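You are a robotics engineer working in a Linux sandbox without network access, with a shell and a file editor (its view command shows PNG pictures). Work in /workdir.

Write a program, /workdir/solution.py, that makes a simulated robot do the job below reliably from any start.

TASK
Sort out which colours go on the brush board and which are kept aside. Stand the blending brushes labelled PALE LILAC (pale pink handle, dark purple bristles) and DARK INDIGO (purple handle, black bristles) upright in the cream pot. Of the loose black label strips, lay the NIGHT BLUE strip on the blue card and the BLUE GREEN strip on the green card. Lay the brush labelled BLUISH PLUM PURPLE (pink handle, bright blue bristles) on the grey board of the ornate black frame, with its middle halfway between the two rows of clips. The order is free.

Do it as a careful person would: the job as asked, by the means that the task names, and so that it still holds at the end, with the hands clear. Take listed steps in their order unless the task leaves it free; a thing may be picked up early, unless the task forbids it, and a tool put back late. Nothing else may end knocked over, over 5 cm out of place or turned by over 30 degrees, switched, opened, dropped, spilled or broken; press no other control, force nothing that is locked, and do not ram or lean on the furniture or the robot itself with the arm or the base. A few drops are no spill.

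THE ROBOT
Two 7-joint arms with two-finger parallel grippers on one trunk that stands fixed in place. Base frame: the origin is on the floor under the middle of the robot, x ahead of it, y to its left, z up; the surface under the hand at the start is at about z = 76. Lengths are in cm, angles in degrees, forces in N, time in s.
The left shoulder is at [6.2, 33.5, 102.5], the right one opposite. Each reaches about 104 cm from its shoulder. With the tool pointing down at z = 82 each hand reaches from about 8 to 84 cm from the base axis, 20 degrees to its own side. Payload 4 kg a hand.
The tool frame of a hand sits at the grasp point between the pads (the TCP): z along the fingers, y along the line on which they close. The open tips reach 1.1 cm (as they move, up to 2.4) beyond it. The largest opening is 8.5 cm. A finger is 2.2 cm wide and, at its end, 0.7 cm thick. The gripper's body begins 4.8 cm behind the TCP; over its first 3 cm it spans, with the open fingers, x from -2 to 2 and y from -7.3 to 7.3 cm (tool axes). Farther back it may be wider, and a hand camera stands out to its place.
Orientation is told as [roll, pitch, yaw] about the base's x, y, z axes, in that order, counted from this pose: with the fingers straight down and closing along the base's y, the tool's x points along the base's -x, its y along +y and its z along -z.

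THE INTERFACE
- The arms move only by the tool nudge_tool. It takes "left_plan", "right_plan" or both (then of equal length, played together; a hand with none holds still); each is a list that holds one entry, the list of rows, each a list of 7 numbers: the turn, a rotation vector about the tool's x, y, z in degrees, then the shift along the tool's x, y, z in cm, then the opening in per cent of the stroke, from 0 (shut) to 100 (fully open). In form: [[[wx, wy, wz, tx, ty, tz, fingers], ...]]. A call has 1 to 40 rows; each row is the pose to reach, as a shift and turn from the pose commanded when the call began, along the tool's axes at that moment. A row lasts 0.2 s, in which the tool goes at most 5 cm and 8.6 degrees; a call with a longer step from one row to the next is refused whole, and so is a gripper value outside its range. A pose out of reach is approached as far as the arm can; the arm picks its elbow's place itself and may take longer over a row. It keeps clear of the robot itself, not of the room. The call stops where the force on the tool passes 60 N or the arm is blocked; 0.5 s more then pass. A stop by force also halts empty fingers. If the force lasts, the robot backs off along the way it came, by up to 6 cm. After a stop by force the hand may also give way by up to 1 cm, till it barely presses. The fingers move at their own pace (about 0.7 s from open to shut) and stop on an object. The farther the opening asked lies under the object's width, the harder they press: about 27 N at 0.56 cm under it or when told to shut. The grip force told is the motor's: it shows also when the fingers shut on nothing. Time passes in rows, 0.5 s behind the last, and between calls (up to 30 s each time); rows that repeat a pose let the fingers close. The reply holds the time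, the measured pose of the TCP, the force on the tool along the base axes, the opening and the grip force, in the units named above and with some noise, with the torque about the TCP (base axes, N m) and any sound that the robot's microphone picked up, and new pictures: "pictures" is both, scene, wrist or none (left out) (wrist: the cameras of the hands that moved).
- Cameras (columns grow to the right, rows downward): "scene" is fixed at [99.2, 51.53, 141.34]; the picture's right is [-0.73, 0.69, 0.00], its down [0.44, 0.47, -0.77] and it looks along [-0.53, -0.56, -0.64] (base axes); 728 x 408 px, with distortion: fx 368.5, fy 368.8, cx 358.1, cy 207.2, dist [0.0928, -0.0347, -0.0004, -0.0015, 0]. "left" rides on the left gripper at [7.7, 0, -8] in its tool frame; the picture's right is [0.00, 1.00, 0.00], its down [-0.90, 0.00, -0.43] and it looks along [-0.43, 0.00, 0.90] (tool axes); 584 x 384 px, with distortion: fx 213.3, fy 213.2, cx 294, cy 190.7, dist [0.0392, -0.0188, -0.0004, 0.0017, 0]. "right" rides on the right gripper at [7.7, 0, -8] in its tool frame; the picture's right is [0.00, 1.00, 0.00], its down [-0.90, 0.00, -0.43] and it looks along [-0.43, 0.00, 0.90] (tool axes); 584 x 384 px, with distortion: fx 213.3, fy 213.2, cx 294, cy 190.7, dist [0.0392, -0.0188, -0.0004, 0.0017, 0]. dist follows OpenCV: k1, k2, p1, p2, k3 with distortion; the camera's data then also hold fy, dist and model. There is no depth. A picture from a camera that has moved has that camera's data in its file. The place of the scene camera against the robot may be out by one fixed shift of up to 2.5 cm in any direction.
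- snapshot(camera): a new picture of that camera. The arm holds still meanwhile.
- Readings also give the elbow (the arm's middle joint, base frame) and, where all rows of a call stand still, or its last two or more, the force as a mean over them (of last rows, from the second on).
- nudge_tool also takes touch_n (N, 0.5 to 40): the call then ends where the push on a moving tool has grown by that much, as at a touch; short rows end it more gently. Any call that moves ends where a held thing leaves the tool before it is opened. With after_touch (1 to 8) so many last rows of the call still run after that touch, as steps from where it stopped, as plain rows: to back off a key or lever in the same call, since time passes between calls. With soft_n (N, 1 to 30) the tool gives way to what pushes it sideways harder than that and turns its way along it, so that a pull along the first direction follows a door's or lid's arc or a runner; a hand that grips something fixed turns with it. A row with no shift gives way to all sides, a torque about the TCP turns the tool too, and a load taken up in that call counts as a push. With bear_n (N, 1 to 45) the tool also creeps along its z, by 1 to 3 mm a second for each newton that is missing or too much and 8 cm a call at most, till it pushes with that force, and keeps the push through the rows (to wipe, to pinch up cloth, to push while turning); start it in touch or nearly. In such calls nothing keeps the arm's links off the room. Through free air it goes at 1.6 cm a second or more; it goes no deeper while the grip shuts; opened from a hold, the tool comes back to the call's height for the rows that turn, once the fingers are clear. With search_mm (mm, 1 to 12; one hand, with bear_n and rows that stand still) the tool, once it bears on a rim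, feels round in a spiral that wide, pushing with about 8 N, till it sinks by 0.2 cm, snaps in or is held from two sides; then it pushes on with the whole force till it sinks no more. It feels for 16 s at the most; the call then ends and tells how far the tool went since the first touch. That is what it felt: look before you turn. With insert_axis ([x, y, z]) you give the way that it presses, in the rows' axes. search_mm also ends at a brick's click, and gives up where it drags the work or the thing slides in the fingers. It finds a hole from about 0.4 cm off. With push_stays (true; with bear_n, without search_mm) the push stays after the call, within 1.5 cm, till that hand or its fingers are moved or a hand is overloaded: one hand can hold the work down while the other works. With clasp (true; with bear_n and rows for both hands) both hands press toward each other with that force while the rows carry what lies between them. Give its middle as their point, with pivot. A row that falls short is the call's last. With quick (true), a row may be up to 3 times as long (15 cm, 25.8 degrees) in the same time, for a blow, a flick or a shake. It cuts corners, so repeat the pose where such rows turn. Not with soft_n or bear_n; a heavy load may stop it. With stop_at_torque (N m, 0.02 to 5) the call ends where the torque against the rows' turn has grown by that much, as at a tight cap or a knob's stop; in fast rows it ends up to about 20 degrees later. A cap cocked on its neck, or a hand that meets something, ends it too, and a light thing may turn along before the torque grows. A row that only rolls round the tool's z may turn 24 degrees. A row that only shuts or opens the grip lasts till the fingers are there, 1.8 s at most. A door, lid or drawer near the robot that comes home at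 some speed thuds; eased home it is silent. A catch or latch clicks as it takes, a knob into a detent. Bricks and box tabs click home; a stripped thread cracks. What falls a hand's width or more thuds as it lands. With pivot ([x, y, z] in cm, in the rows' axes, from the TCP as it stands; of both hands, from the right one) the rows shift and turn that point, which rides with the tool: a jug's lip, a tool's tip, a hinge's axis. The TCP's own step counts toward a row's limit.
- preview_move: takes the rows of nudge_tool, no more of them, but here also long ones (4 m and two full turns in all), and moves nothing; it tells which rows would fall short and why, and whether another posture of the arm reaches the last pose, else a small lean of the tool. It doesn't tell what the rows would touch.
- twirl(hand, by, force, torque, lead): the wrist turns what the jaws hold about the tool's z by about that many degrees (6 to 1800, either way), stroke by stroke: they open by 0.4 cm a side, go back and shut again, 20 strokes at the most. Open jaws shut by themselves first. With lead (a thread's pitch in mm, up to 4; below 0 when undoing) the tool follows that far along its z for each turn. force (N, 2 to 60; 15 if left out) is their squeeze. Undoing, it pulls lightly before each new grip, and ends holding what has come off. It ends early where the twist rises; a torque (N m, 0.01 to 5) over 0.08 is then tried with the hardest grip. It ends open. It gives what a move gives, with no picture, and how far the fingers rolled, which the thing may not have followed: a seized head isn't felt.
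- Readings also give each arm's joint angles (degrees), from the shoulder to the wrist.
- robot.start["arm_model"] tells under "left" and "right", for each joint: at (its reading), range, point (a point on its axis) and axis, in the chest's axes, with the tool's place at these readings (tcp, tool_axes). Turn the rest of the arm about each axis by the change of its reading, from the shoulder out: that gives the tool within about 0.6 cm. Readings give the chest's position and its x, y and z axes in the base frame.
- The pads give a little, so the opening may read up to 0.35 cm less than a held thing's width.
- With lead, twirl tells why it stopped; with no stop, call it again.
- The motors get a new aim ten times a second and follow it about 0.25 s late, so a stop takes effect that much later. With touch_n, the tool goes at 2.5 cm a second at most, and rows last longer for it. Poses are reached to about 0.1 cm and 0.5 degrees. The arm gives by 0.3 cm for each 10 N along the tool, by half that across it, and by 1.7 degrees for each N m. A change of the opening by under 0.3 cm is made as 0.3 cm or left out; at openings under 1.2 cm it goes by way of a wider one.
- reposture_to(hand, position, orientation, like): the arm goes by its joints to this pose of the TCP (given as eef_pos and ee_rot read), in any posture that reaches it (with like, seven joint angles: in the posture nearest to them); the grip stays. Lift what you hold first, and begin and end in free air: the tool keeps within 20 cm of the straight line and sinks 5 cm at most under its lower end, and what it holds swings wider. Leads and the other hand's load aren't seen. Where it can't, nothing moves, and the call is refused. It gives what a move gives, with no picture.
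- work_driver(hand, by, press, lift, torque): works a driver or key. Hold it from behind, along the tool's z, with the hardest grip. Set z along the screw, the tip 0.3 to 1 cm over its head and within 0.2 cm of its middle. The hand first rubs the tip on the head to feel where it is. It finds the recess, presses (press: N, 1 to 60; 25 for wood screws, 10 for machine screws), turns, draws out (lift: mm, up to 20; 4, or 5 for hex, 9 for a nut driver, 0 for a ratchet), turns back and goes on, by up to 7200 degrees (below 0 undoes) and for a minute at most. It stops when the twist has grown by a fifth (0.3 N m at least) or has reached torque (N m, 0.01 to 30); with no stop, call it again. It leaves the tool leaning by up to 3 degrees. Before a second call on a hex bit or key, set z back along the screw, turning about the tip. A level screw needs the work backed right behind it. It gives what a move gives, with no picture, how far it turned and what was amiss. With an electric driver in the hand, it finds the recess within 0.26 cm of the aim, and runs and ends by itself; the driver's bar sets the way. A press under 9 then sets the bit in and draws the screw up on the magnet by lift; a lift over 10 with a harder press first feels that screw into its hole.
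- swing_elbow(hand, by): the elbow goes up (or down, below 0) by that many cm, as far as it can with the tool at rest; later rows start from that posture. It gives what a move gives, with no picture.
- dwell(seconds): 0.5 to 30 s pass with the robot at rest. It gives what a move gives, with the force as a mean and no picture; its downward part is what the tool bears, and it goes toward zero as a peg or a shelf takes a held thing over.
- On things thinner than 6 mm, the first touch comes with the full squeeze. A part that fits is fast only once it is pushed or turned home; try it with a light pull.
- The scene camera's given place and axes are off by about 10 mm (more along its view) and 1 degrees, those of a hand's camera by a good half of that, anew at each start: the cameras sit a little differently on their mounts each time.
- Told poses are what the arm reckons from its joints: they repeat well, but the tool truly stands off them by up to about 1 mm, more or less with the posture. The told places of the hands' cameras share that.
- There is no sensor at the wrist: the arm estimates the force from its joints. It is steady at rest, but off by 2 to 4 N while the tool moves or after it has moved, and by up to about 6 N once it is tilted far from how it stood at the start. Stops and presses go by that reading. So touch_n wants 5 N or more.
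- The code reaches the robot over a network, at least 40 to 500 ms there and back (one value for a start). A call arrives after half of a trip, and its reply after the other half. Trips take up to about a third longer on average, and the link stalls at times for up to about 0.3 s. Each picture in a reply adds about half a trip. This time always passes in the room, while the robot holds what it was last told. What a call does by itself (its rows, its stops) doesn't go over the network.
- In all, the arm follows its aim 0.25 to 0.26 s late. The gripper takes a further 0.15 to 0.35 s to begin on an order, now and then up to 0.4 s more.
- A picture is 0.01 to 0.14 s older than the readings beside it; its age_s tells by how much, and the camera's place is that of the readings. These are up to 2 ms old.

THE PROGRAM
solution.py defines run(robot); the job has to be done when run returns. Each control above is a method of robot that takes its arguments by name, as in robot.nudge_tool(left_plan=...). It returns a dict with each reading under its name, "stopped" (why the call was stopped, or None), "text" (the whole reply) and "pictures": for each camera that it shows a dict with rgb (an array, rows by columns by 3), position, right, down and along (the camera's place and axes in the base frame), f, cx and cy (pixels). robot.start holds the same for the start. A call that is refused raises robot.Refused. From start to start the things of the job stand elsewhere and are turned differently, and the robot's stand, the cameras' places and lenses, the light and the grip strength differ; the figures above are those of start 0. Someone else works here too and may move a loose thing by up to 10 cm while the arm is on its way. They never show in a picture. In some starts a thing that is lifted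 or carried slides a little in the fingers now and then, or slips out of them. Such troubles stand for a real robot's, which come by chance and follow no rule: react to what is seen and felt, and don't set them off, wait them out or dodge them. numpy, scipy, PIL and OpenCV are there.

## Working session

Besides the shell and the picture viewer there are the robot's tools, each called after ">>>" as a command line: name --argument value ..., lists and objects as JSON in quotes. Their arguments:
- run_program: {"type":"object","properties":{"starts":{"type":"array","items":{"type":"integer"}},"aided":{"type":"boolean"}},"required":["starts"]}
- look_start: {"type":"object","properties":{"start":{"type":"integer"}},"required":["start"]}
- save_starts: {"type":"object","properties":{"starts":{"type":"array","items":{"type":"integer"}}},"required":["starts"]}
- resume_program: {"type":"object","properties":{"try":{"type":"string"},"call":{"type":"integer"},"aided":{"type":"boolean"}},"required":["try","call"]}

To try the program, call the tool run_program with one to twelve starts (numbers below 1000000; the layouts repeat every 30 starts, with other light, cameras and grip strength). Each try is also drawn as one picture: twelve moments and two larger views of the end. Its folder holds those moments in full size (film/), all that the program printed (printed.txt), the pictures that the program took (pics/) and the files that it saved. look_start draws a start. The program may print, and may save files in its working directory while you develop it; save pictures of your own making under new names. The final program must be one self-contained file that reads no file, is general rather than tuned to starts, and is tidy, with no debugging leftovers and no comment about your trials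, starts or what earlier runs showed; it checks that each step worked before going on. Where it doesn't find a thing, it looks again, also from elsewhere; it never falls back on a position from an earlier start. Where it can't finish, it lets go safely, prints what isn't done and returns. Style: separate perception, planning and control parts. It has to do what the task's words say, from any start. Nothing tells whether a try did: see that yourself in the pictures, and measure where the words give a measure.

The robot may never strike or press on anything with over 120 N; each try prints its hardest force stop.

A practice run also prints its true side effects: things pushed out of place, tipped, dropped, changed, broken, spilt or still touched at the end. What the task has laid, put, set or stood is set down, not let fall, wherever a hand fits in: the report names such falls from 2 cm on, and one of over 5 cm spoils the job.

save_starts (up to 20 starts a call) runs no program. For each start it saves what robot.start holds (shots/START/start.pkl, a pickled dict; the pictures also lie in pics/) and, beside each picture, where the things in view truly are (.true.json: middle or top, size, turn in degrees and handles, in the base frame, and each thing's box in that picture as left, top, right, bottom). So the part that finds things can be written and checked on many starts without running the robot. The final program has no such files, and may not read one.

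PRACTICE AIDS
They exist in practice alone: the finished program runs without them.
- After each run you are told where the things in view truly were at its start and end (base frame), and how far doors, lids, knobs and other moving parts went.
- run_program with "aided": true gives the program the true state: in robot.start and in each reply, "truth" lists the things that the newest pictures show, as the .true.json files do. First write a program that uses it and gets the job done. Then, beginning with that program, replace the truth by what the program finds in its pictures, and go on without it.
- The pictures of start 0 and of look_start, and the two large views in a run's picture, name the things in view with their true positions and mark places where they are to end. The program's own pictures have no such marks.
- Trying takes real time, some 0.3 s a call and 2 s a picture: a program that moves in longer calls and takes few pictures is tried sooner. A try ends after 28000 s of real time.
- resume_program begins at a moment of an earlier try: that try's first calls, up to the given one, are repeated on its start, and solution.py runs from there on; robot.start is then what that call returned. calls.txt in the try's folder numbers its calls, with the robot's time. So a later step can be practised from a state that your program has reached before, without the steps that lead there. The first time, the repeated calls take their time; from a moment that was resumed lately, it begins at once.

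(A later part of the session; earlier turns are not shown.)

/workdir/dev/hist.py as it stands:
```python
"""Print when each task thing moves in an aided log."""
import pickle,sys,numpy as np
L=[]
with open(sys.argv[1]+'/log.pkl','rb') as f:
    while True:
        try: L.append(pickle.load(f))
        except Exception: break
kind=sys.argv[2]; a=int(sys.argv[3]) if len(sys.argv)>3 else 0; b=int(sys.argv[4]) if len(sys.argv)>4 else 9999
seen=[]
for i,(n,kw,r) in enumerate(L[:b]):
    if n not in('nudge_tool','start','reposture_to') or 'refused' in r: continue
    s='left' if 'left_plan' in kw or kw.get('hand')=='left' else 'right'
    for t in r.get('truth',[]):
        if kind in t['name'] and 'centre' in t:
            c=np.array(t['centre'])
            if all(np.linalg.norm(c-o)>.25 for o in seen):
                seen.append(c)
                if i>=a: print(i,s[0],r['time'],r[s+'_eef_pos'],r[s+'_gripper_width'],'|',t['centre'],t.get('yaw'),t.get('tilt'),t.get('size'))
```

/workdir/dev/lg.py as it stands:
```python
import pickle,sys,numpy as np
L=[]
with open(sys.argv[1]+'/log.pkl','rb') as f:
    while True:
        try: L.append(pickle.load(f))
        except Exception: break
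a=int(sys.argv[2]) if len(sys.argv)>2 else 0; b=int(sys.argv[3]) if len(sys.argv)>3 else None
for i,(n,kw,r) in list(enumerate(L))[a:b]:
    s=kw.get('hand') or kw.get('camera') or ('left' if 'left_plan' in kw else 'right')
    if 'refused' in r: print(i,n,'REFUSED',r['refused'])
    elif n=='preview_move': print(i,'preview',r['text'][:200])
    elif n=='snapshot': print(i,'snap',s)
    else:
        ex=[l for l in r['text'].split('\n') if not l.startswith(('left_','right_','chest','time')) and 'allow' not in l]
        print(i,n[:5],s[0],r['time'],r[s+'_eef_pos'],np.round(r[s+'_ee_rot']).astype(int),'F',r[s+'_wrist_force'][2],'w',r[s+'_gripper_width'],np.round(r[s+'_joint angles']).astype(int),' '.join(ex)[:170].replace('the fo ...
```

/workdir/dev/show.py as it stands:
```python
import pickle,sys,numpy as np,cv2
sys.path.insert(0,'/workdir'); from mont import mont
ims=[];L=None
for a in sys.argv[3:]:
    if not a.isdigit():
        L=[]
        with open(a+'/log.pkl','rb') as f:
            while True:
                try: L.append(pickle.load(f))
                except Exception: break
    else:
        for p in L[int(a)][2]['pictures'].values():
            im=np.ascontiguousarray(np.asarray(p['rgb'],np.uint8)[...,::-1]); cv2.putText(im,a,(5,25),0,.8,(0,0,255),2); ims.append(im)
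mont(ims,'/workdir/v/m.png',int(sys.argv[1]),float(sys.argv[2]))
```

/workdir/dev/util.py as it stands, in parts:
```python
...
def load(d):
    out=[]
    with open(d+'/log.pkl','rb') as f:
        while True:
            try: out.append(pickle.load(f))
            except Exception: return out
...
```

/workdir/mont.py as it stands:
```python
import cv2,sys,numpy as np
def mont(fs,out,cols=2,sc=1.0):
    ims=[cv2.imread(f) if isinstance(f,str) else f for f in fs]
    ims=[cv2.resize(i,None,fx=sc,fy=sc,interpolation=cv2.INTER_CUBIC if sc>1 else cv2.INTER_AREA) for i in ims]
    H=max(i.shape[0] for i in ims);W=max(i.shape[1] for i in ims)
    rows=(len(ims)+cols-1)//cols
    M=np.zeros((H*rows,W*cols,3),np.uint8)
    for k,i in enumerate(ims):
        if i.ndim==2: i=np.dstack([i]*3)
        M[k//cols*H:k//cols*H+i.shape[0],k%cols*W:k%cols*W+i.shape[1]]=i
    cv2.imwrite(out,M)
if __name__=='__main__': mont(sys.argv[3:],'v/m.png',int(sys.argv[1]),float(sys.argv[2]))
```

>>> run_program --starts '[29,10,12,14,16,17,18,19]' --aided true

```text
start 29: the program ran to its end; ended at 530 s after 262 calls; force stops 0; side effects: none; picture: runs/024_start29/film.png
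truly, at the start (base frame, cm): blending brush middle [62.5, 2.1, 77.2], turned 9.0 degrees; brush pot middle [34.3, 25.7, 81.0], turned 159.0 degrees; blending brush middle [62.2, -12.9, 77.2], turned 4.0 degrees; label strip middle [65.8, -28.6, 76.1], its own corners [[66.3, -25.3, 76.3], [64.5, -31.6, 76.3], [65.3, -31.9, 76.3], [67.1, -25.6, 76.3]], 100% lying open; blank card middle [39.9, -3.3, 76.0], turned -80.0 degrees; label strip middle [61.2, -25.6, 76.1], its own corners [[59.1, -22.5, 76.1], [62.5, -29.2, 76.1], [63.3, -28.7, 76.1], [59.9, -22.1, 76.1]], 100% lying open; blank card middle [30.0, -42.2, 76.0], turned 168.0 degrees; blending brush middle [62.6, -7.3, 77.2], turned 1.0 degrees; board middle top [79.5, 24.0, 76.9], turned -90.0 degrees; label strip middle [49.2, -23.7, 76.0], its own corners [[49.5, -20.0, 76.1], [48.0, -27.2, 76.1], [48.9, -27.4, 76.1], [50.4, -20.2, 76.1]], 100% lying open; label strip middle [52.4, -25.2, 76.1], its own corners [[51.5, -21.8, 76.2], [52.4, -28.7, 76.2], [53.3, -28.6, 76.2], [52.4, -21.7, 76.2]], 100% lying open; label strip middle [51.0, -10.0, 76.0], its own corners [[49.7, -6.5, 76.1], [51.5, -13.8, 76.1], [52.3, -13.5, 76.1], [50.5, -6.3, 76.1]], 100% lying open; blending brush middle [67.2, 14.5, 78.1], turned -1.0 degrees; blending brush middle [63.7, -1.0, 77.2], turned -5.0 degrees; label strip middle [55.2, -24.1, 76.1], its own corners [[55.3, -20.6, 76.2], [54.2, -27.5, 76.3], [55.1, -27.6, 76.3], [56.2, -20.7, 76.2]], 100% lying open; blending brush middle [62.8, -4.4, 77.2], turned -1.0 degrees
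truly, at the end (base frame, cm): blending brush middle [35.7, 29.8, 84.0], turned 79.0 degrees; brush pot middle [34.3, 25.8, 81.0], turned 159.0 degrees; blending brush middle [35.6, 21.8, 83.9], turned -84.0 degrees; label strip middle [39.9, -3.2, 76.2], its own corners [[40.6, 0.0, 76.3], [38.3, -6.1, 76.3], [39.2, -6.5, 76.3], [41.5, -0.3, 76.3]], 100% lying open; blank card middle [39.9, -3.3, 76.0], turned -80.0 degrees; label strip middle [30.0, -42.2, 76.1], its own corners [[28.4, -38.8, 76.2], [30.7, -45.9, 76.2], [31.6, -45.6, 76.2], [29.2, -38.5, 76.2]], 100% lying open; blank card middle [30.0, -42.2, 76.0], turned 168.0 degrees; blending brush middle [78.2, 24.3, 78.1], turned 90.0 degrees; board middle top [79.5, 24.0, 76.9], turned -90.0 degrees; blank card middle [60.0, 71.5, 76.0], turned -86.0 degrees
truly, parts that move: loose clip tongue turns from 0 (shut) to 28 (open) degrees: -0 at the start, -0 to -0 on the way, -0 at the end; loose clip tongue turns from 0 (shut) to 28 (open) degrees: -0 at the start, -0 to -0 on the way, -0 at the end; sixth lower clip tongue turns from 0 (shut) to 28 (open) degrees: -0 at the start, -0 to -0 on the way, -0 at the end; third lower clip tongue turns from 0 (shut) to 28 (open) degrees: -0 at the start, -0 to -0 on the way, -0 at the end; fourth lower clip tongue turns from 0 (shut) to 28 (open) degrees: -0 at the start, -0 to -0 on the way, -0 at the end; fifth lower clip tongue turns from 0 (shut) to 28 (open) degrees: -0 at the start, -0 to -0 on the way, -0 at the end; second lower clip tongue turns from 0 (shut) to 28 (open) degrees: -0 at the start, -0 to -0 on the way, -0 at the end; second upper clip tongue turns from 0 (shut) to 28 (open) degrees: -0 at the start, -0 to -0 on the way, -0 at the end
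done: BLUISH PLUM PURPLE to the grey board
done: NIGHT BLUE to the blue card
done: BLUE GREEN to the green card
done: DARK INDIGO to the cream pot
done: PALE LILAC to the cream pot

start 10: the program ran to its end; ended at 489 s after 262 calls; force stops 0; side effects: none; picture: runs/024_start10/film.png
truly, at the start (base frame, cm): blending brush middle [62.5, -2.9, 77.2], turned 9.0 degrees; brush pot middle [40.0, 23.3, 81.0], turned -83.0 degrees; blending brush middle [62.2, -17.9, 77.2], turned 4.0 degrees; label strip middle [65.8, -33.6, 76.1], its own corners [[66.3, -30.3, 76.3], [64.5, -36.6, 76.3], [65.3, -36.9, 76.3], [67.1, -30.6, 76.3]], 100% lying open; blank card middle [36.2, 4.8, 76.0], turned 111.0 degrees; label strip middle [61.2, -30.6, 76.1], its own corners [[59.1, -27.5, 76.1], [62.5, -34.2, 76.1], [63.3, -33.7, 76.1], [59.9, -27.1, 76.1]], 100% lying open; blank card middle [42.2, -20.0, 76.0], turned -2.0 degrees; blending brush middle [62.6, -12.3, 77.2], turned 1.0 degrees; board middle top [79.5, 19.0, 76.9], turned -90.0 degrees; label strip middle [49.2, -28.7, 76.0], its own corners [[49.5, -25.0, 76.1], [48.0, -32.2, 76.1], [48.9, -32.4, 76.1], [50.4, -25.2, 76.1]], 100% lying open; label strip middle [52.4, -30.2, 76.1], its own corners [[51.5, -26.8, 76.2], [52.4, -33.7, 76.2], [53.3, -33.6, 76.2], [52.4, -26.7, 76.2]], 100% lying open; label strip middle [55.2, -29.1, 76.1], its own corners [[55.3, -25.6, 76.2], [54.2, -32.5, 76.3], [55.1, -32.6, 76.3], [56.2, -25.7, 76.2]], 100% lying open; label strip middle [51.0, -15.0, 76.0], its own corners [[49.7, -11.5, 76.1], [51.5, -18.8, 76.1], [52.3, -18.5, 76.1], [50.5, -11.3, 76.1]], 100% lying open; blending brush middle [64.4, -20.3, 77.2], turned 7.0 degrees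; blending brush middle [62.9, -15.3, 77.2], turned 5.0 degrees; loose clip tongue middle [55.7, -41.7, 77.1], turned to -0.0 degrees (shut 0.0, open 28.0)
truly, at the end (base frame, cm): blending brush middle [39.3, 27.5, 84.0], turned 89.0 degrees; brush pot middle [40.0, 23.3, 81.0], turned -83.0 degrees; blending brush middle [37.4, 20.0, 84.0], turned -131.0 degrees; label strip middle [36.1, 4.9, 76.2], its own corners [[36.1, 8.3, 76.3], [35.2, 1.8, 76.3], [36.1, 1.6, 76.3], [37.0, 8.1, 76.3]], 100% lying open; blank card middle [36.2, 4.8, 76.0], turned 111.0 degrees; label strip middle [42.2, -20.0, 76.1], its own corners [[40.0, -17.0, 76.2], [43.6, -23.5, 76.2], [44.4, -23.1, 76.2], [40.8, -16.5, 76.2]], 100% lying open; blank card middle [42.2, -20.0, 76.0], turned -2.0 degrees; blending brush middle [78.0, 19.0, 78.1], turned -90.0 degrees; board middle top [79.5, 19.0, 76.9], turned -90.0 degrees; blank card middle [60.0, 66.5, 76.0], turned -86.0 degrees; adhesive clip middle [55.6, -48.0, 76.5], turned -110.0 degrees; adhesive clip middle [53.1, -44.8, 76.5], turned -10.0 degrees
truly, parts that move: loose clip tongue turns from 0 (shut) to 28 (open) degrees: -0 at the start, -0 to -0 on the way, -0 at the end; loose clip tongue turns from 0 (shut) to 28 (open) degrees: -0 at the start, -0 to -0 on the way, -0 at the end; loose clip tongue turns from 0 (shut) to 28 (open) degrees: -0 at the start, -0 to -0 on the way, -0 at the end; second lower clip tongue turns from 0 (shut) to 28 (open) degrees: -0 at the start, -0 to -0 on the way, -0 at the end; third lower clip tongue turns from 0 (shut) to 28 (open) degrees: -0 at the start, -0 to -0 on the way, -0 at the end; first lower clip tongue turns from 0 (shut) to 28 (open) degrees: -0 at the start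, -0 to -0 on the way, -0 at the end; fourth lower clip tongue turns from 0 (shut) to 28 (open) degrees: -0 at the start, -0 to -0 on the way, -0 at the end; fifth lower clip tongue turns from 0 (shut) to 28 (open) degrees: -0 at the start, -0 to -0 on the way, -0 at the end
done: BLUISH PLUM PURPLE to the grey board
done: NIGHT BLUE to the blue card
done: BLUE GREEN to the green card
done: DARK INDIGO to the cream pot
done: PALE LILAC to the cream pot

start 12: the program ran to its end; ended at 571 s after 289 calls; force stops 0; side effects: none; picture: runs/024_start12/film.png
truly, at the start (base frame, cm): blending brush middle [62.5, 7.1, 77.2], turned 9.0 degrees; brush pot middle [34.3, 36.9, 81.0], turned -40.0 degrees; blending brush middle [62.2, -7.9, 77.2], turned 4.0 degrees; label strip middle [65.8, -23.6, 76.1], its own corners [[66.3, -20.3, 76.3], [64.5, -26.6, 76.3], [65.3, -26.9, 76.3], [67.1, -20.6, 76.3]], 100% lying open; blank card middle [37.4, 1.6, 76.0], turned 110.0 degrees; label strip middle [61.2, -20.6, 76.1], its own corners [[59.1, -17.5, 76.1], [62.5, -24.2, 76.1], [63.3, -23.7, 76.1], [59.9, -17.1, 76.1]], 100% lying open; blank card middle [37.0, -20.0, 76.0], turned 121.0 degrees; blending brush middle [62.6, -2.3, 77.2], turned 1.0 degrees; board middle top [79.5, 29.0, 76.9], turned -90.0 degrees; label strip middle [49.2, -18.7, 76.0], its own corners [[49.5, -15.0, 76.1], [48.0, -22.2, 76.1], [48.9, -22.4, 76.1], [50.4, -15.2, 76.1]], 100% lying open; label strip middle [52.4, -20.2, 76.1], its own corners [[51.5, -16.8, 76.2], [52.4, -23.7, 76.2], [53.3, -23.6, 76.2], [52.4, -16.7, 76.2]], 100% lying open; label strip middle [55.2, -19.1, 76.1], its own corners [[55.3, -15.6, 76.2], [54.2, -22.5, 76.3], [55.1,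 -22.6, 76.3], [56.2, -15.7, 76.2]], 100% lying open; loose clip tongue middle [55.7, -31.7, 77.1], turned to -0.0 degrees (shut 0.0, open 28.0); loose clip tongue middle [53.0, -34.8, 77.1], turned to -0.0 degrees (shut 0.0, open 28.0); adhesive clip middle [55.7, -31.8, 76.5], turned -78.0 degrees; adhesive clip middle [53.1, -34.8, 76.5], turned -10.0 degrees
truly, at the end (base frame, cm): blending brush middle [34.2, 41.2, 84.0], turned 95.0 degrees; brush pot middle [34.3, 36.9, 81.0], turned -40.0 degrees; blending brush middle [33.3, 32.8, 84.0], turned -96.0 degrees; label strip middle [37.2, 1.7, 76.2], its own corners [[37.4, 5.0, 76.3], [36.2, -1.5, 76.3], [37.1, -1.6, 76.3], [38.3, 4.8, 76.3]], 100% lying open; blank card middle [37.4, 1.6, 76.0], turned 110.0 degrees; label strip middle [37.0, -20.1, 76.1], its own corners [[34.6, -17.1, 76.2], [38.5, -23.5, 76.2], [39.3, -23.1, 76.2], [35.4, -16.6, 76.2]], 100% lying open; blank card middle [37.0, -20.0, 76.0], turned 121.0 degrees; blending brush middle [78.0, 29.0, 78.1], turned 90.0 degrees; board middle top [79.5, 29.0, 76.9], turned -90.0 degrees
truly, parts that move: loose clip tongue turns from 0 (shut) to 28 (open) degrees: -0 at the start, -0 to -0 on the way, -0 at the end; loose clip tongue turns from 0 (shut) to 28 (open) degrees: -0 at the start, -0 to -0 on the way, -0 at the end; loose clip tongue turns from 0 (shut) to 28 (open) degrees: -0 at the start, -0 to -0 on the way, -0 at the end; fifth lower clip tongue turns from 0 (shut) to 28 (open) degrees: -0 at the start, -0 to -0 on the way, -0 at the end; sixth lower clip tongue turns from 0 (shut) to 28 (open) degrees: -0 at the start, -0 to -0 on the way, -0 at the end; fourth lower clip tongue turns from 0 (shut) to 28 (open) degrees: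 -0 at the start, -0 to -0 on the way, -0 at the end; third lower clip tongue turns from 0 (shut) to 28 (open) degrees: -0 at the start, -0 to -0 on the way, -0 at the end; second lower clip tongue turns from 0 (shut) to 28 (open) degrees: -0 at the start, -0 to -0 on the way, -0 at the end
done: BLUISH PLUM PURPLE to the grey board
done: NIGHT BLUE to the blue card
done: BLUE GREEN to the green card
done: DARK INDIGO to the cream pot
done: PALE LILAC to the cream pot

start 14: the program ran to its end; ended at 679 s after 300 calls; force stops 0; side effects: none; picture: runs/024_start14/film.png
truly, at the start (base frame, cm): blending brush middle [62.5, 7.1, 77.2], turned 9.0 degrees; brush pot middle [32.5, 33.0, 81.0], turned -24.0 degrees; blending brush middle [62.2, -7.9, 77.2], turned 4.0 degrees; label strip middle [65.8, -23.6, 76.1], its own corners [[66.3, -20.3, 76.3], [64.5, -26.6, 76.3], [65.3, -26.9, 76.3], [67.1, -20.6, 76.3]], 100% lying open; blank card middle [33.7, -1.0, 76.0], turned -40.0 degrees; label strip middle [61.2, -20.6, 76.1], its own corners [[59.1, -17.5, 76.1], [62.5, -24.2, 76.1], [63.3, -23.7, 76.1], [59.9, -17.1, 76.1]], 100% lying open; blank card middle [36.6, -38.1, 76.0], turned 20.0 degrees; blending brush middle [62.6, -2.3, 77.2], turned 1.0 degrees; board middle top [79.5, 29.0, 76.9], turned -90.0 degrees; label strip middle [49.2, -18.7, 76.0], its own corners [[49.5, -15.0, 76.1], [48.0, -22.2, 76.1], [48.9, -22.4, 76.1], [50.4, -15.2, 76.1]], 100% lying open; label strip middle [52.4, -20.2, 76.1], its own corners [[51.5, -16.8, 76.2], [52.4, -23.7, 76.2], [53.3, -23.6, 76.2], [52.4, -16.7, 76.2]], 100% lying open; label strip middle [55.2, -19.1, 76.1], its own corners [[55.3, -15.6, 76.2], [54.2, -22.5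, 76.3], [55.1, -22.6, 76.3], [56.2, -15.7, 76.2]], 100% lying open; loose clip tongue middle [55.7, -31.7, 77.1], turned to -0.0 degrees (shut 0.0, open 28.0); label strip middle [51.0, -5.0, 76.0], its own corners [[49.7, -1.5, 76.1], [51.5, -8.8, 76.1], [52.3, -8.5, 76.1], [50.5, -1.3, 76.1]], 100% lying open; loose clip tongue middle [53.0, -34.8, 77.1], turned to -0.0 degrees (shut 0.0, open 28.0); adhesive clip middle [55.7, -31.8, 76.5], turned -78.0 degrees
truly, at the end (base frame, cm): blending brush middle [34.5, 36.7, 84.0], turned 60.0 degrees; brush pot middle [32.5, 33.0, 81.0], turned -24.0 degrees; blending brush middle [33.8, 29.0, 84.0], turned -80.0 degrees; label strip middle [33.6, -1.0, 76.2], its own corners [[33.8, 2.3, 76.3], [32.6, -4.1, 76.3], [33.4, -4.3, 76.3], [34.6, 2.2, 76.3]], 100% lying open; blank card middle [33.7, -1.0, 76.0], turned -40.0 degrees; label strip middle [36.7, -38.3, 76.1], its own corners [[35.0, -34.9, 76.2], [37.5, -41.9, 76.2], [38.4, -41.6, 76.2], [35.8, -34.6, 76.2]], 100% lying open; blank card middle [36.6, -38.1, 76.0], turned 20.0 degrees; blending brush middle [78.2, 29.0, 78.1], turned 90.0 degrees; board middle top [79.5, 29.0, 76.9], turned -90.0 degrees
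truly, parts that move: loose clip tongue turns from 0 (shut) to 28 (open) degrees: -0 at the start, -0 to -0 on the way, -0 at the end; loose clip tongue turns from 0 (shut) to 28 (open) degrees: -0 at the start, -0 to -0 on the way, -0 at the end; loose clip tongue turns from 0 (shut) to 28 (open) degrees: -0 at the start, -0 to -0 on the way, -0 at the end; fifth lower clip tongue turns from 0 (shut) to 28 (open) degrees: -0 at the start, -0 to -0 on the way, -0 at the end; sixth lower clip tongue turns from 0 (shut) to 28 (open) degrees: -0 at the start, -0 to -0 on the way, -0 at the end; fourth lower clip tongue turns from 0 (shut) to 28 (open) degrees: -0 at the start, -0 to -0 on the way, -0 at the end; second lower clip tongue turns from 0 (shut) to 28 (open) degrees: -0 at the start, -0 to -0 on the way, -0 at the end; third lower clip tongue turns from 0 (shut) to 28 (open) degrees: -0 at the start, -0 to -0 on the way, -0 at the end
DARK INDIGO: the left arm does not reach a place for DARK INDIGO
done: BLUISH PLUM PURPLE to the grey board
done: NIGHT BLUE to the blue card
done: BLUE GREEN to the green card
done: DARK INDIGO to the cream pot
done: PALE LILAC to the cream pot

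start 16: the program ran to its end; ended at 559 s after 256 calls; force stops 0; side effects: none; picture: runs/024_start16/film.png
truly, at the start (base frame, cm): blending brush middle [67.5, 2.1, 77.2], turned 9.0 degrees; brush pot middle [33.7, 16.4, 81.0], turned -15.0 degrees; blending brush middle [67.2, -12.9, 77.2], turned 4.0 degrees; label strip middle [70.8, -28.6, 76.1], its own corners [[71.3, -25.3, 76.3], [69.5, -31.6, 76.3], [70.3, -31.9, 76.3], [72.1, -25.6, 76.3]], 100% lying open; blank card middle [37.1, -9.1, 76.0], turned 169.0 degrees; label strip middle [66.2, -25.6, 76.1], its own corners [[64.1, -22.5, 76.1], [67.5, -29.2, 76.1], [68.3, -28.7, 76.1], [64.9, -22.1, 76.1]], 100% lying open; blank card middle [35.0, -32.2, 76.0], turned -15.0 degrees; blending brush middle [67.6, -7.3, 77.2], turned 1.0 degrees; board middle top [84.5, 24.0, 76.9], turned -90.0 degrees; label strip middle [54.2, -23.7, 76.0], its own corners [[54.5, -20.0, 76.1], [53.0, -27.2, 76.1], [53.9, -27.4, 76.1], [55.4, -20.2, 76.1]], 100% lying open; label strip middle [57.4, -25.2, 76.1], its own corners [[56.5, -21.8, 76.2], [57.4, -28.7, 76.2], [58.3, -28.6, 76.2], [57.4, -21.7, 76.2]], 100% lying open; label strip middle [60.2, -24.1, 76.1], its own corners [[60.3, -20.6, 76.2], [59.2, -27.5, 76.3], [60.1, -27.6, 76.3], [61.2, -20.7, 76.2]], 100% lying open; label strip middle [56.0, -10.0, 76.0], its own corners [[54.7, -6.5, 76.1], [56.5, -13.8, 76.1], [57.3, -13.5, 76.1], [55.5, -6.3, 76.1]], 100% lying open
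truly, at the end (base frame, cm): blending brush middle [35.2, 20.4, 84.0], turned 66.0 degrees; brush pot middle [33.7, 16.4, 81.0], turned -15.0 degrees; blending brush middle [31.0, 13.2, 84.0], turned -122.0 degrees; label strip middle [37.2, -9.0, 76.2], its own corners [[37.4, -5.7, 76.3], [36.1, -12.2, 76.3], [37.0, -12.3, 76.3], [38.3, -5.9, 76.3]], 100% lying open; blank card middle [37.1, -9.1, 76.0], turned 169.0 degrees; label strip middle [35.0, -32.1, 76.1], its own corners [[33.6, -28.6, 76.2], [35.6, -35.8, 76.2], [36.5, -35.6, 76.2], [34.5, -28.4, 76.2]], 100% lying open; blank card middle [35.0, -32.2, 76.0], turned -15.0 degrees; blending brush middle [82.7, 23.8, 78.1], turned 90.0 degrees; board middle top [84.5, 24.0, 76.9], turned -90.0 degrees
truly, parts that move: loose clip tongue turns from 0 (shut) to 28 (open) degrees: -0 at the start, -0 to -0 on the way, -0 at the end; loose clip tongue turns from 0 (shut) to 28 (open) degrees: -0 at the start, -0 to -0 on the way, -0 at the end; loose clip tongue turns from 0 (shut) to 28 (open) degrees: -0 at the start, -0 to -0 on the way, -0 at the end; third lower clip tongue turns from 0 (shut) to 28 (open) degrees: -0 at the start, -0 to -0 on the way, -0 at the end; fourth lower clip tongue turns from 0 (shut) to 28 (open) degrees: -0 at the start, -0 to -0 on the way, -0 at the end; fifth lower clip tongue turns from 0 (shut) to 28 (open) degrees: -0 at the start, -0 to -0 on the way, -0 at the end; second lower clip tongue turns from 0 (shut) to 28 (open) degrees: -0 at the start, -0 to -0 on the way, -0 at the end; sixth lower clip tongue turns from 0 (shut) to 28 (open) degrees: -0 at the start, -0 to -0 on the way, -0 at the end
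done: BLUISH PLUM PURPLE to the grey board
done: NIGHT BLUE to the blue card
done: BLUE GREEN to the green card
done: DARK INDIGO to the cream pot
done: PALE LILAC to the cream pot

start 17: the program ran to its end; ended at 1088 s after 611 calls; force stops 0; side effects: none; picture: runs/024_start17/film.png
truly, at the start (base frame, cm): blending brush middle [62.5, 2.1, 77.2], turned 9.0 degrees; brush pot middle [38.9, 19.5, 81.0], turned 10.0 degrees; blending brush middle [62.2, -12.9, 77.2], turned 4.0 degrees; label strip middle [65.8, -28.6, 76.1], its own corners [[66.3, -25.3, 76.3], [64.5, -31.6, 76.3], [65.3, -31.9, 76.3], [67.1, -25.6, 76.3]], 100% lying open; blank card middle [28.8, 5.3, 76.0], turned -81.0 degrees; label strip middle [61.2, -25.6, 76.1], its own corners [[59.1, -22.5, 76.1], [62.5, -29.1, 76.1], [63.3, -28.7, 76.1], [59.9, -22.1, 76.1]], 100% lying open; blank card middle [36.8, -25.1, 76.0], turned 45.0 degrees; blending brush middle [62.6, -7.3, 77.2], turned 1.0 degrees; board middle top [79.5, 24.0, 76.9], turned -90.0 degrees; label strip middle [49.2, -23.7, 76.0], its own corners [[49.5, -20.0, 76.1], [48.0, -27.2, 76.1], [48.9, -27.4, 76.1], [50.4, -20.2, 76.1]], 100% lying open; label strip middle [52.4, -25.2, 76.1], its own corners [[51.5, -21.8, 76.2], [52.4, -28.7, 76.2], [53.3, -28.6, 76.2], [52.4, -21.7, 76.2]], 100% lying open; label strip middle [51.0, -10.0, 76.0], its own corners [[49.7, -6.5, 76.1], [51.5, -13.7, 76.1], [52.3, -13.5, 76.1], [50.5, -6.3, 76.1]], 100% lying open; label strip middle [55.2, -24.1, 76.1], its own corners [[55.3, -20.6, 76.2], [54.2, -27.5, 76.3], [55.1, -27.6, 76.3], [56.2, -20.7, 76.2]], 100% lying open; blending brush middle [67.2, 14.6, 78.1], turned -1.0 degrees; loose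 clip tongue middle [55.7, -36.7, 77.1], turned to -0.0 degrees (shut 0.0, open 28.0); blending brush middle [63.7, -1.0, 77.2], turned -5.0 degrees
truly, at the end (base frame, cm): blending brush middle [40.9, 23.2, 83.9], turned 58.0 degrees; brush pot middle [38.9, 19.5, 81.0], turned 10.0 degrees; blending brush middle [41.0, 15.9, 83.9], turned -57.0 degrees; label strip middle [28.4, 5.3, 76.2], its own corners [[27.5, 8.5, 76.3], [28.5, 2.0, 76.3], [29.4, 2.1, 76.3], [28.4, 8.6, 76.3]], 100% lying open; blank card middle [28.8, 5.3, 76.0], turned -81.0 degrees; label strip middle [36.8, -25.0, 76.1], its own corners [[33.8, -22.7, 76.2], [39.1, -28.0, 76.2], [39.7, -27.4, 76.2], [34.5, -22.1, 76.2]], 100% lying open; blank card middle [36.8, -25.1, 76.0], turned 45.0 degrees; blending brush middle [77.7, 24.2, 78.1], turned 90.0 degrees; board middle top [79.5, 24.0, 76.9], turned -90.0 degrees; blank card middle [60.0, 71.5, 76.0], turned -86.0 degrees
truly, parts that move: loose clip tongue turns from 0 (shut) to 28 (open) degrees: -0 at the start, -0 to -0 on the way, -0 at the end; loose clip tongue turns from 0 (shut) to 28 (open) degrees: -0 at the start, -0 to -0 on the way, -0 at the end; loose clip tongue turns from 0 (shut) to 28 (open) degrees: -0 at the start, -0 to -0 on the way, -0 at the end; sixth lower clip tongue turns from 0 (shut) to 28 (open) degrees: -0 at the start, -0 to -0 on the way, -0 at the end; third lower clip tongue turns from 0 (shut) to 28 (open) degrees: -0 at the start, -0 to -0 on the way, -0 at the end; fourth lower clip tongue turns from 0 (shut) to 28 (open) degrees: -0 at the start, -0 to -0 on the way, -0 at the end; fifth lower clip tongue turns from 0 (shut) to 28 (open) degrees: -0 at the start, -0 to -0 on the way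, -0 at the end; second lower clip tongue turns from 0 (shut) to 28 (open) degrees: -0 at the start, -0 to -0 on the way, -0 at the end
BLUISH PLUM PURPLE: no clear view of BLUISH PLUM PURPLE
BLUE GREEN: the fingers did not close on BLUE GREEN as they should
PALE LILAC: PALE LILAC is nowhere to be seen
PALE LILAC: PALE LILAC is nowhere to be seen
PALE LILAC: PALE LILAC is nowhere to be seen
PALE LILAC: cream pot is nowhere to be seen
done: BLUISH PLUM PURPLE to the grey board
done: NIGHT BLUE to the blue card
done: BLUE GREEN to the green card
done: DARK INDIGO to the cream pot
done: PALE LILAC to the cream pot

start 18: the program ran to its end; ended at 1230 s after 683 calls; force stops 0; side effects: blending brush was let fall 4 cm into its place; picture: runs/024_start18/film.png
truly, at the start (base frame, cm): blending brush middle [62.5, -2.9, 77.2], turned 9.0 degrees; brush pot middle [29.5, 4.8, 81.0], turned -163.0 degrees; blending brush middle [62.2, -17.9, 77.2], turned 4.0 degrees; label strip middle [65.8, -33.6, 76.1], its own corners [[66.3, -30.3, 76.3], [64.5, -36.6, 76.3], [65.3, -36.9, 76.3], [67.1, -30.6, 76.3]], 100% lying open; blank card middle [32.4, -8.6, 76.0], turned -93.0 degrees; label strip middle [61.2, -30.6, 76.1], its own corners [[59.1, -27.5, 76.1], [62.5, -34.2, 76.1], [63.3, -33.7, 76.1], [59.9, -27.1, 76.1]], 100% lying open; blank card middle [31.3, -37.2, 76.0], turned 41.0 degrees; blending brush middle [62.6, -12.3, 77.2], turned 1.0 degrees; board middle top [79.5, 19.0, 76.9], turned -90.0 degrees; label strip middle [49.2, -28.7, 76.0], its own corners [[49.5, -25.0, 76.1], [48.0, -32.2, 76.1], [48.9, -32.4, 76.1], [50.4, -25.2, 76.1]], 100% lying open; label strip middle [52.4, -30.2, 76.1], its own corners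 [[51.5, -26.8, 76.2], [52.4, -33.7, 76.2], [53.3, -33.6, 76.2], [52.4, -26.7, 76.2]], 100% lying open; label strip middle [51.0, -15.0, 76.0], its own corners [[49.7, -11.5, 76.1], [51.5, -18.8, 76.1], [52.3, -18.5, 76.1], [50.5, -11.3, 76.1]], 100% lying open; label strip middle [55.2, -29.1, 76.1], its own corners [[55.3, -25.6, 76.2], [54.2, -32.5, 76.3], [55.1, -32.6, 76.3], [56.2, -25.7, 76.2]], 100% lying open; loose clip tongue middle [55.7, -41.7, 77.1], turned to -0.0 degrees (shut 0.0, open 28.0); loose clip tongue middle [53.0, -44.8, 77.1], turned to -0.0 degrees (shut 0.0, open 28.0); adhesive clip middle [55.7, -41.8, 76.5], turned -78.0 degrees
truly, at the end (base frame, cm): blending brush middle [30.9, 8.8, 84.0], turned 69.0 degrees; brush pot middle [29.5, 4.8, 81.0], turned -163.0 degrees; blending brush middle [33.2, 2.8, 84.0], turned -39.0 degrees; label strip middle [32.3, -8.6, 76.2], its own corners [[32.0, -5.2, 76.3], [31.7, -11.8, 76.3], [32.6, -11.9, 76.3], [32.9, -5.3, 76.3]], 100% lying open; blank card middle [32.4, -8.6, 76.0], turned -93.0 degrees; label strip middle [31.3, -37.4, 76.1], its own corners [[28.5, -34.9, 76.2], [33.4, -40.5, 76.2], [34.1, -39.9, 76.2], [29.2, -34.3, 76.2]], 100% lying open; blank card middle [31.3, -37.2, 76.0], turned 41.0 degrees; blending brush middle [67.4, 0.5, 78.3], turned -22.0 degrees; board middle top [79.5, 19.0, 76.9], turned -90.0 degrees
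truly, parts that move: loose clip tongue turns from 0 (shut) to 28 (open) degrees: -0 at the start, -0 to -0 on the way, -0 at the end; loose clip tongue turns from 0 (shut) to 28 (open) degrees: -0 at the start, -0 to -0 on the way, -0 at the end; loose clip tongue turns from 0 (shut) to 28 (open) degrees: -0 at the start, -0 to -0 on the way, -0 at the end; loose clip tongue turns from 0 (shut) to 28 (open) degrees: -0 at the start, -0 to -0 on the way, -0 at the end; second lower clip tongue turns from 0 (shut) to 28 (open) degrees: -0 at the start, -0 to -0 on the way, -0 at the end; third lower clip tongue turns from 0 (shut) to 28 (open) degrees: -0 at the start, -0 to -0 on the way, -0 at the end; first lower clip tongue turns from 0 (shut) to 28 (open) degrees: -0 at the start, -0 to -0 on the way, -0 at the end; fourth lower clip tongue turns from 0 (shut) to 28 (open) degrees: -0 at the start, -0 to -0 on the way, -0 at the end
BLUISH PLUM PURPLE: stopped in row 8 (left hand): the held thing left the tool; the commanded pose is now the measured one
BLUISH PLUM PURPLE: the fingers did not close on BLUISH PLUM PURPLE as they should
BLUISH PLUM PURPLE: the fingers did not close on BLUISH PLUM PURPLE as they should
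BLUISH PLUM PURPLE: the fingers did not close on BLUISH PLUM PURPLE as they should
BLUISH PLUM PURPLE: the fingers did not close on BLUISH PLUM PURPLE as they should
BLUISH PLUM PURPLE: the fingers did not close on BLUISH PLUM PURPLE as they should
BLUISH PLUM PURPLE: the fingers did not close on BLUISH PLUM PURPLE as they should
BLUISH PLUM PURPLE: the fingers did not close on BLUISH PLUM PURPLE as they should
BLUISH PLUM PURPLE: the fingers did not close on BLUISH PLUM PURPLE as they should
BLUISH PLUM PURPLE: the fingers did not close on BLUISH PLUM PURPLE as they should
BLUISH PLUM PURPLE: the fingers did not close on BLUISH PLUM PURPLE as they should
BLUISH PLUM PURPLE: the fingers did not close on BLUISH PLUM PURPLE as they should
BLUISH PLUM PURPLE: the fingers did not close on BLUISH PLUM PURPLE as they should
BLUISH PLUM PURPLE: the fingers did not close on BLUISH PLUM PURPLE as they should
BLUISH PLUM PURPLE: the fingers did not close on BLUISH PLUM PURPLE as they should
BLUISH PLUM PURPLE: the fingers did not close on BLUISH PLUM PURPLE as they should
BLUISH PLUM PURPLE: the fingers did not close on BLUISH PLUM PURPLE as they should
BLUISH PLUM PURPLE: the fingers did not close on BLUISH PLUM PURPLE as they should
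NOT DONE: BLUISH PLUM PURPLE to the grey board
done: NIGHT BLUE to the blue card
done: BLUE GREEN to the green card
done: DARK INDIGO to the cream pot
done: PALE LILAC to the cream pot

start 19: the program ran to its end; ended at 490 s after 262 calls; force stops 0; side effects: none; picture: runs/024_start19/film.png
truly, at the start (base frame, cm): blending brush middle [62.5, 2.1, 77.2], turned 9.0 degrees; brush pot middle [38.6, 36.3, 81.0], turned 9.0 degrees; blending brush middle [62.2, -12.9, 77.2], turned 4.0 degrees; label strip middle [65.8, -28.6, 76.1], its own corners [[66.3, -25.3, 76.3], [64.5, -31.6, 76.3], [65.3, -31.9, 76.3], [67.1, -25.6, 76.3]], 100% lying open; blank card middle [30.6, -6.6, 76.0], turned 29.0 degrees; label strip middle [61.2, -25.6, 76.1], its own corners [[59.1, -22.5, 76.1], [62.5, -29.2, 76.1], [63.3, -28.7, 76.1], [59.9, -22.1, 76.1]], 100% lying open; blank card middle [30.3, -30.0, 76.0], turned 12.0 degrees; blending brush middle [62.6, -7.3, 77.2], turned 1.0 degrees; board middle top [79.5, 24.0, 76.9], turned -90.0 degrees; label strip middle [49.2, -23.7, 76.0], its own corners [[49.5, -20.0, 76.1], [48.0, -27.2, 76.1], [48.9, -27.4, 76.1], [50.4, -20.2, 76.1]], 100% lying open; label strip middle [52.4, -25.2, 76.1], its own corners [[51.5, -21.8, 76.2], [52.4, -28.7, 76.2], [53.3, -28.6, 76.2], [52.4, -21.7, 76.2]], 100% lying open; label strip middle [55.2, -24.1, 76.1], its own corners [[55.3, -20.6, 76.2], [54.2, -27.5, 76.3], [55.1, -27.6, 76.3], [56.2, -20.7, 76.2]], 100% lying open; label strip middle [51.0, -10.0, 76.0], its own corners [[49.7, -6.5, 76.1], [51.5, -13.8, 76.1], [52.3, -13.5, 76.1], [50.5, -6.3, 76.1]], 100% lying open; loose clip tongue middle [55.7, -36.7, 77.1], turned to -0.0 degrees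 (shut 0.0, open 28.0); loose clip tongue middle [53.0, -39.8, 77.1], turned to -0.0 degrees (shut 0.0, open 28.0); adhesive clip middle [55.7, -36.8, 76.5], turned -78.0 degrees
truly, at the end (base frame, cm): blending brush middle [40.6, 40.0, 84.0], turned 61.0 degrees; brush pot middle [38.6, 36.3, 81.0], turned 9.0 degrees; blending brush middle [36.2, 32.8, 84.0], turned -116.0 degrees; label strip middle [30.5, -6.7, 76.2], its own corners [[30.1, -3.4, 76.3], [30.0, -10.0, 76.3], [30.9, -10.0, 76.3], [31.0, -3.5, 76.3]], 100% lying open; blank card middle [30.6, -6.6, 76.0], turned 29.0 degrees; label strip middle [30.3, -30.1, 76.1], its own corners [[29.1, -26.5, 76.2], [30.6, -33.8, 76.2], [31.5, -33.6, 76.2], [30.0, -26.3, 76.2]], 100% lying open; blank card middle [30.3, -30.0, 76.0], turned 12.0 degrees; blending brush middle [78.1, 24.2, 78.1], turned 89.0 degrees; board middle top [79.5, 24.0, 76.9], turned -90.0 degrees; blank card middle [60.0, 71.5, 76.0], turned -86.0 degrees
truly, parts that move: loose clip tongue turns from 0 (shut) to 28 (open) degrees: -0 at the start, -0 to -0 on the way, -0 at the end; loose clip tongue turns from 0 (shut) to 28 (open) degrees: -0 at the start, -0 to -0 on the way, -0 at the end; third lower clip tongue turns from 0 (shut) to 28 (open) degrees: -0 at the start, -0 to -0 on the way, -0 at the end; fourth lower clip tongue turns from 0 (shut) to 28 (open) degrees: -0 at the start, -0 to -0 on the way, -0 at the end; fifth lower clip tongue turns from 0 (shut) to 28 (open) degrees: -0 at the start, -0 to -0 on the way, -0 at the end; second lower clip tongue turns from 0 (shut) to 28 (open) degrees: -0 at the start, -0 to -0 on the way, -0 at the end; sixth lower clip tongue turns from 0 (shut) to 28 (open) degrees: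 -0 at the start, -0 to -0 on the way, -0 at the end; first lower clip tongue turns from 0 (shut) to 28 (open) degrees: -0 at the start, -0 to -0 on the way, -0 at the end
done: BLUISH PLUM PURPLE to the grey board
done: NIGHT BLUE to the blue card
done: BLUE GREEN to the green card
done: DARK INDIGO to the cream pot
done: PALE LILAC to the cream pot
```

```bash
cd /workdir; python3 dev/lg.py runs/024_start18 36 72 | cut -c1-200; python3 dev/hist.py runs/024_start18 brush 40 700 | cut -c1-250 | head -30
```

```text
36 snap left
37 nudge l 82.5 [60.23, -7.95, 87.79] [  0  10 120] F -0.9 w 1.83 [36 52  2 56 -6 63 28] 
38 preview every row is in reach
39 nudge l 86.0 [63.94, -12.31, 83.74] [   0   14 -179] F 0.5 w 1.83 [ 48  63  21  42 -11  66 -38] 
40 snap left
41 nudge l 87.4 [63.9, -12.34, 81.52] [   0   14 -179] F 0.6 w 1.83 [ 49  65  21  44 -11  63 -38] 
42 nudge l 89.5 [63.87, -12.34, 78.64] [   0   14 -179] F 0.7 w 1.83 [ 49  66  21  45 -11  60 -38] 
43 nudge l 91.5 [63.87, -12.33, 78.67] [   0   14 -179] F 1.2 w 0.78 [ 49  66  21  45 -11  60 -38] 
44 nudge l 93.2 [63.91, -12.33, 82.72] [   0   14 -179] F -1.5 w 0.78 [ 48  64  21  43 -10  64 -38] 
45 preview every row is in reach
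46 nudge l 96.1 [71.28, 0.83, 83.23] [ -3  12 139] F -0.8 w 0.0 [28 60  5 50 -6 58 18] stopped in row 8 (left hand): the held thing left the tool; the commanded pose is now the measured one
47 dwell r 97.8 [30.01, -65.98, 108.03] [   0    0 -120] F 0.7 w 8.53 [-65  14 -15  84   4  82 110] 
48 preview every row is in reach
49 nudge l 102.6 [70.75, 40.61, 95.54] [  0  40 100] F -1.0 w 0.0 [-31  61 -23  40 -20  88 100] 
50 nudge l 105.4 [70.72, 40.54, 95.57] [  0  40 100] F -1.0 w 8.53 [-31  60 -23  40 -20  88 100] 
51 snap left
52 preview every row is in reach
53 nudge l 110.0 [71.08, 6.87, 87.69] [ 0 10 80] F -1.3 w 8.53 [ 15  65 -11  31   0  83  80] 
54 snap left
55 preview every row is in reach
56 nudge l 113.0 [68.21, 5.58, 87.76] [ 0 10 80] F -1.3 w 8.53 [ 16  59 -12  42   0  77  78] 
57 snap left
58 preview every row is in reach
59 nudge l 117.1 [68.51, 5.6, 87.73] [ 0 10 80] F 0.1 w 8.53 [ 16  60 -12  41   0  78  79] 
60 snap left
61 nudge l 121.3 [68.51, 5.6, 87.74] [ 0 10 80] F 0.1 w 1.8 [ 16  60 -12  41   0  78  79] 
62 preview every row is in reach
63 nudge l 125.2 [69.15, -0.08, 83.61] [  0   7 157] F 0.6 w 1.8 [31 62  9 43 -8 69 -1] 
64 snap left
65 nudge l 126.6 [69.14, -0.09, 81.41] [  0   7 157] F -0.6 w 1.8 [31 63  9 44 -8 66 -1] 
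66 nudge l 128.2 [69.28, -0.08, 80.67] [  0   7 157] F -0.9 w 1.8 [31 64  9 45 -8 65 -1] stopped in row 5 (left hand): TOUCH
67 nudge l 129.1 [69.18, -0.14, 80.78] [  0   7 157] F -1.0 w 1.83 [31 63  9 45 -8 65 -1] 
68 nudge l 130.9 [69.19, -0.12, 80.77] [  0   7 157] F -1.0 w 0.0 [31 63  9 45 -8 65 -1] 
69 nudge l 133.2 [69.19, -0.12, 80.76] [  0   7 157] F -0.9 w 1.8 [31 63  9 45 -8 65 -1] 
70 nudge l 134.4 [68.99, -0.03, 83.56] [  0   7 157] F 0.1 w 1.8 [31 62  9 43 -8 69 -1] 
71 preview every row is in reach
44 l 93.2 [63.91, -12.33, 82.72] 0.78 | [62.6, -12.3, 81.2] 1.0 0 [14.9, 2.6, 2.4]
46 l 96.1 [71.28, 0.83, 83.23] 0.0 | [67.7, 0.6, 78.2] -24.0 10 [14.9, 2.6, 2.4]
108 l 200.0 [69.2, -0.18, 80.66] 1.77 | [62.7, -3.2, 77.2] 8.0 0 [14.9, 2.5, 2.4]
263 r 478.8 [64.11, -17.81, 82.46] 0.78 | [62.3, -17.9, 81.1] 4.0 0 [14.9, 2.6, 2.4]
265 r 483.8 [43.02, 8.4, 82.53] 0.71 | [41.9, 10.1, 81.2] -55.0 3 [14.9, 2.6, 2.4]
266 r 485.8 [43.0, 8.36, 79.12] 0.71 | [41.9, 10.0, 77.8] -55.0 3 [14.9, 2.6, 2.4]
267 r 488.0 [43.06, 8.41, 78.48] 0.71 | [42.0, 10.1, 77.2] -55.0 4 [14.9, 2.6, 2.4]
284 r 525.8 [33.38, 3.17, 102.39] 2.57 | [32.0, 4.4, 95.7] -68.0 95 [14.9, 2.6, 2.4]
285 r 527.0 [32.99, 2.89, 102.56] 2.57 | [31.5, 3.8, 95.8] -36.0 94 [14.9, 2.6, 2.4]
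287 r 532.6 [33.0, 2.94, 91.4] 2.57 | [31.5, 3.9, 84.7] -36.0 94 [14.9, 2.6, 2.4]
288 r 534.5 [34.51, 2.01, 91.43] 2.57 | [33.0, 3.0, 84.7] -36.0 94 [14.9, 2.6, 2.4]
289 r 537.5 [34.54, 2.04, 90.73] 2.57 | [33.1, 3.0, 84.0] -36.0 94 [14.9, 2.6, 2.4]
291 r 539.8 [34.55, 2.02, 90.82] 2.67 | [33.3, 2.8, 84.0] -39.0 95 [14.9, 2.6, 2.4]
312 r 576.8 [64.55, -3.17, 82.58] 0.78 | [62.8, -3.4, 81.2] 8.0 0 [14.9, 2.5, 2.4]
314 r 582.3 [42.27, 20.12, 82.67] 0.78 | [42.0, 21.9, 81.3] -81.0 1 [14.9, 2.5, 2.4]
316 r 585.6 [42.3, 20.12, 79.06] 0.78 | [42.0, 21.9, 77.7] -81.0 1 [14.9, 2.5, 2.4]
317 r 587.8 [42.33, 20.14, 78.51] 0.78 | [42.1, 21.9, 77.2] -81.0 0 [14.9, 2.5, 2.4]
336 l 631.9 [43.01, 15.2, 82.46] 2.45 | [42.1, 21.7, 80.2] -82.0 11 [14.9, 2.5, 2.4]
338 l 638.2 [31.56, 8.3, 102.56] 2.45 | [30.1, 5.9, 96.5] 59.0 107 [14.9, 2.5, 2.4]
341 l 641.0 [30.94, 8.63, 102.55] 2.45 | [30.4, 7.1, 96.0] 69.0 96 [14.9, 2.5, 2.4]
343 l 646.6 [30.94, 8.59, 91.44] 2.45 | [30.3, 7.1, 84.9] 69.0 96 [14.9, 2.5, 2.4]
344 l 648.5 [31.55, 10.31, 91.46] 2.45 | [31.0, 8.8, 84.9] 69.0 96 [14.9, 2.5, 2.4]
345 l 651.8 [31.47, 10.3, 90.5] 2.45 | [30.9, 8.8, 84.0] 69.0 96 [14.9, 2.5, 2.4]
403 l 748.4 [71.11, 40.05, 95.49] 1.8 | [66.6, 42.6, 77.2] -11.0 0 [14.9, 2.3, 2.4]
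486 l 883.4 [69.08, -0.08, 80.09] 1.8 | [67.4, 0.5, 78.3] -23.0 12 [14.9, 2.6, 2.4]
```

```bash
cd /workdir && python3 dev/show.py 3 1.0 runs/024_start18 51 54 57 60 64 && python3 - <<'EOF'
exec(open('/workdir/dev/util.py').read())
L=load('runs/024_start18')
for t in L[60][2]['truth']:
    if t['name'] not in ('label strip',) and 'clip' not in t['name']: print({k:v for k,v in t.items() if k!='box'})
EOF
python3 dev/lg.py runs/024_start18 | grep TOUCH | grep -E "\[6[89]\." | cut -c1-120
```

```text
{'name': 'blending brush', 'centre': [62.4, -2.9, 77.2], 'size': [14.9, 2.5, 2.4], 'yaw': 8.0, 'tilt': 0, 'foot_top_z': [76.0, 78.4]}
{'name': 'brush pot', 'centre': [29.5, 4.8, 81.0], 'size': [9.0, 8.8, 10.0], 'yaw': -163.0, 'tilt': 0, 'foot_top_z': [76.0, 86.0]}
{'name': 'blending brush', 'centre': [62.2, -17.9, 77.2], 'size': [14.9, 2.6, 2.4], 'yaw': 4.0, 'tilt': 0, 'foot_top_z': [76.0, 78.3]}
{'name': 'blank card', 'centre': [32.4, -8.6, 76.0], 'size': [10.5, 14.8, 0.0], 'yaw': -93.0, 'tilt': 0, 'foot_top_z': [76.0, 76.0]}
{'name': 'blank card', 'centre': [31.3, -37.2, 76.0], 'size': [10.5, 14.8, 0.0], 'yaw': 41.0, 'tilt': 0, 'foot_top_z': [76.0, 76.0]}
{'name': 'blending brush', 'centre': [67.7, 0.6, 78.2], 'size': [14.9, 2.6, 2.4], 'yaw': -24.0, 'tilt': 10, 'foot_top_z': [75.8, 80.7]}
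{'name': 'board middle', 'top': [79.5, 19.0, 76.9], 'size': [23.0, 8.0], 'yaw': -90.0}
{'name': 'blending brush', 'centre': [67.2, 9.5, 78.1], 'size': [14.9, 2.3, 2.4], 'yaw': -1.0, 'tilt': 0, 'foot_top_z': [76.9, 79.3]}
{'name': 'blending brush', 'centre': [67.9, 13.0, 78.1], 'size': [14.9, 2.3, 2.4], 'yaw': 2.0, 'tilt': 0, 'foot_top_z': [76.9, 79.3]}
{'name': 'blending brush', 'centre': [63.7, -6.0, 77.2], 'size': [14.9, 2.5, 2.4], 'yaw': -5.0, 'tilt': 0, 'foot_top_z': [76.0, 78.3]}
66 nudge l 128.2 [69.28, -0.08, 80.67] [  0   7 157] F -0.9 w 1.8 [31 64  9 45 -8 65 -1] stopped in row 5 (left hand): T
88 nudge l 165.5 [69.28, -0.26, 80.75] [  0   7 158] F -0.1 w 1.83 [30 64  6 45 -5 65 -3] stopped in row 5 (left hand): 
108 nudge l 200.0 [69.2, -0.18, 80.66] [  0   7 157] F 1.5 w 1.77 [29 64  3 44 -2 66 -4] stopped in row 5 (left hand): T
129 nudge l 235.2 [69.22, -0.24, 80.63] [  0   7 158] F 1.3 w 1.77 [28 64 -1 43  1 66 -6] stopped in row 5 (left hand): 
149 nudge l 270.5 [69.3, -0.22, 80.58] [  0   8 158] F 0.6 w 1.83 [27 64 -4 45  4 64 -7] stopped in row 5 (left hand): T
397 nudge l 737.4 [69.1, -0.01, 80.02] [  0   7 157] F 0.7 w 1.8 [ 38  66  33  46 -32  68   9] stopped in row 6 (left ha
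417 nudge l 771.6 [69.1, -0.1, 80.01] [  0   7 157] F 0.9 w 1.8 [ 39  66  34  46 -33  67   9] stopped in row 6 (left han
439 nudge l 807.0 [69.02, -0.1, 80.01] [  0   7 157] F 0.5 w 1.77 [ 39  66  34  47 -34  68  10] stopped in row 6 (left h
461 nudge l 842.6 [69.12, -0.11, 80.0] [  0   7 157] F -0.4 w 1.83 [ 39  66  35  47 -34  68  10] stopped in row 6 (left 
483 nudge l 878.8 [69.04, -0.07, 80.02] [  0   7 158] F 0.2 w 1.83 [ 39  66  35  46 -34  68   9] stopped in row 6 (left 
505 nudge l 914.4 [68.97, -0.07, 80.03] [  0   7 158] F 1.3 w 1.8 [ 40  66  36  47 -35  68   9] stopped in row 6 (left h
545 nudge l 992.1 [68.89, -0.05, 80.02] [  0   7 158] F 1.0 w 1.8 [ 41  67  40  47 -39  69  11] stopped in row 6 (left h
567 nudge l 1028.4 [69.03, -0.06, 80.02] [  0   7 158] F 0.7 w 1.8 [ 41  67  42  46 -40  70  11] stopped in row 6 (left 
587 nudge l 1063.2 [69.03, -0.06, 80.02] [  0   7 159] F 0.3 w 1.83 [ 41  67  41  46 -40  70  10] stopped in row 6 (left
608 nudge l 1098.7 [68.91, -0.14, 80.03] [  0   7 159] F 1.5 w 1.8 [ 42  67  42  46 -41  70  10] stopped in row 6 (left 
631 nudge l 1136.2 [68.83, -0.06, 80.0] [  0   7 159] F 0.3 w 1.8 [ 42  67  43  47 -42  70  10] stopped in row 7 (left h
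653 nudge l 1172.8 [68.84, -0.2, 79.99] [  0   7 159] F 1.0 w 1.77 [ 42  68  44  47 -43  70  11] stopped in row 6 (left 
```

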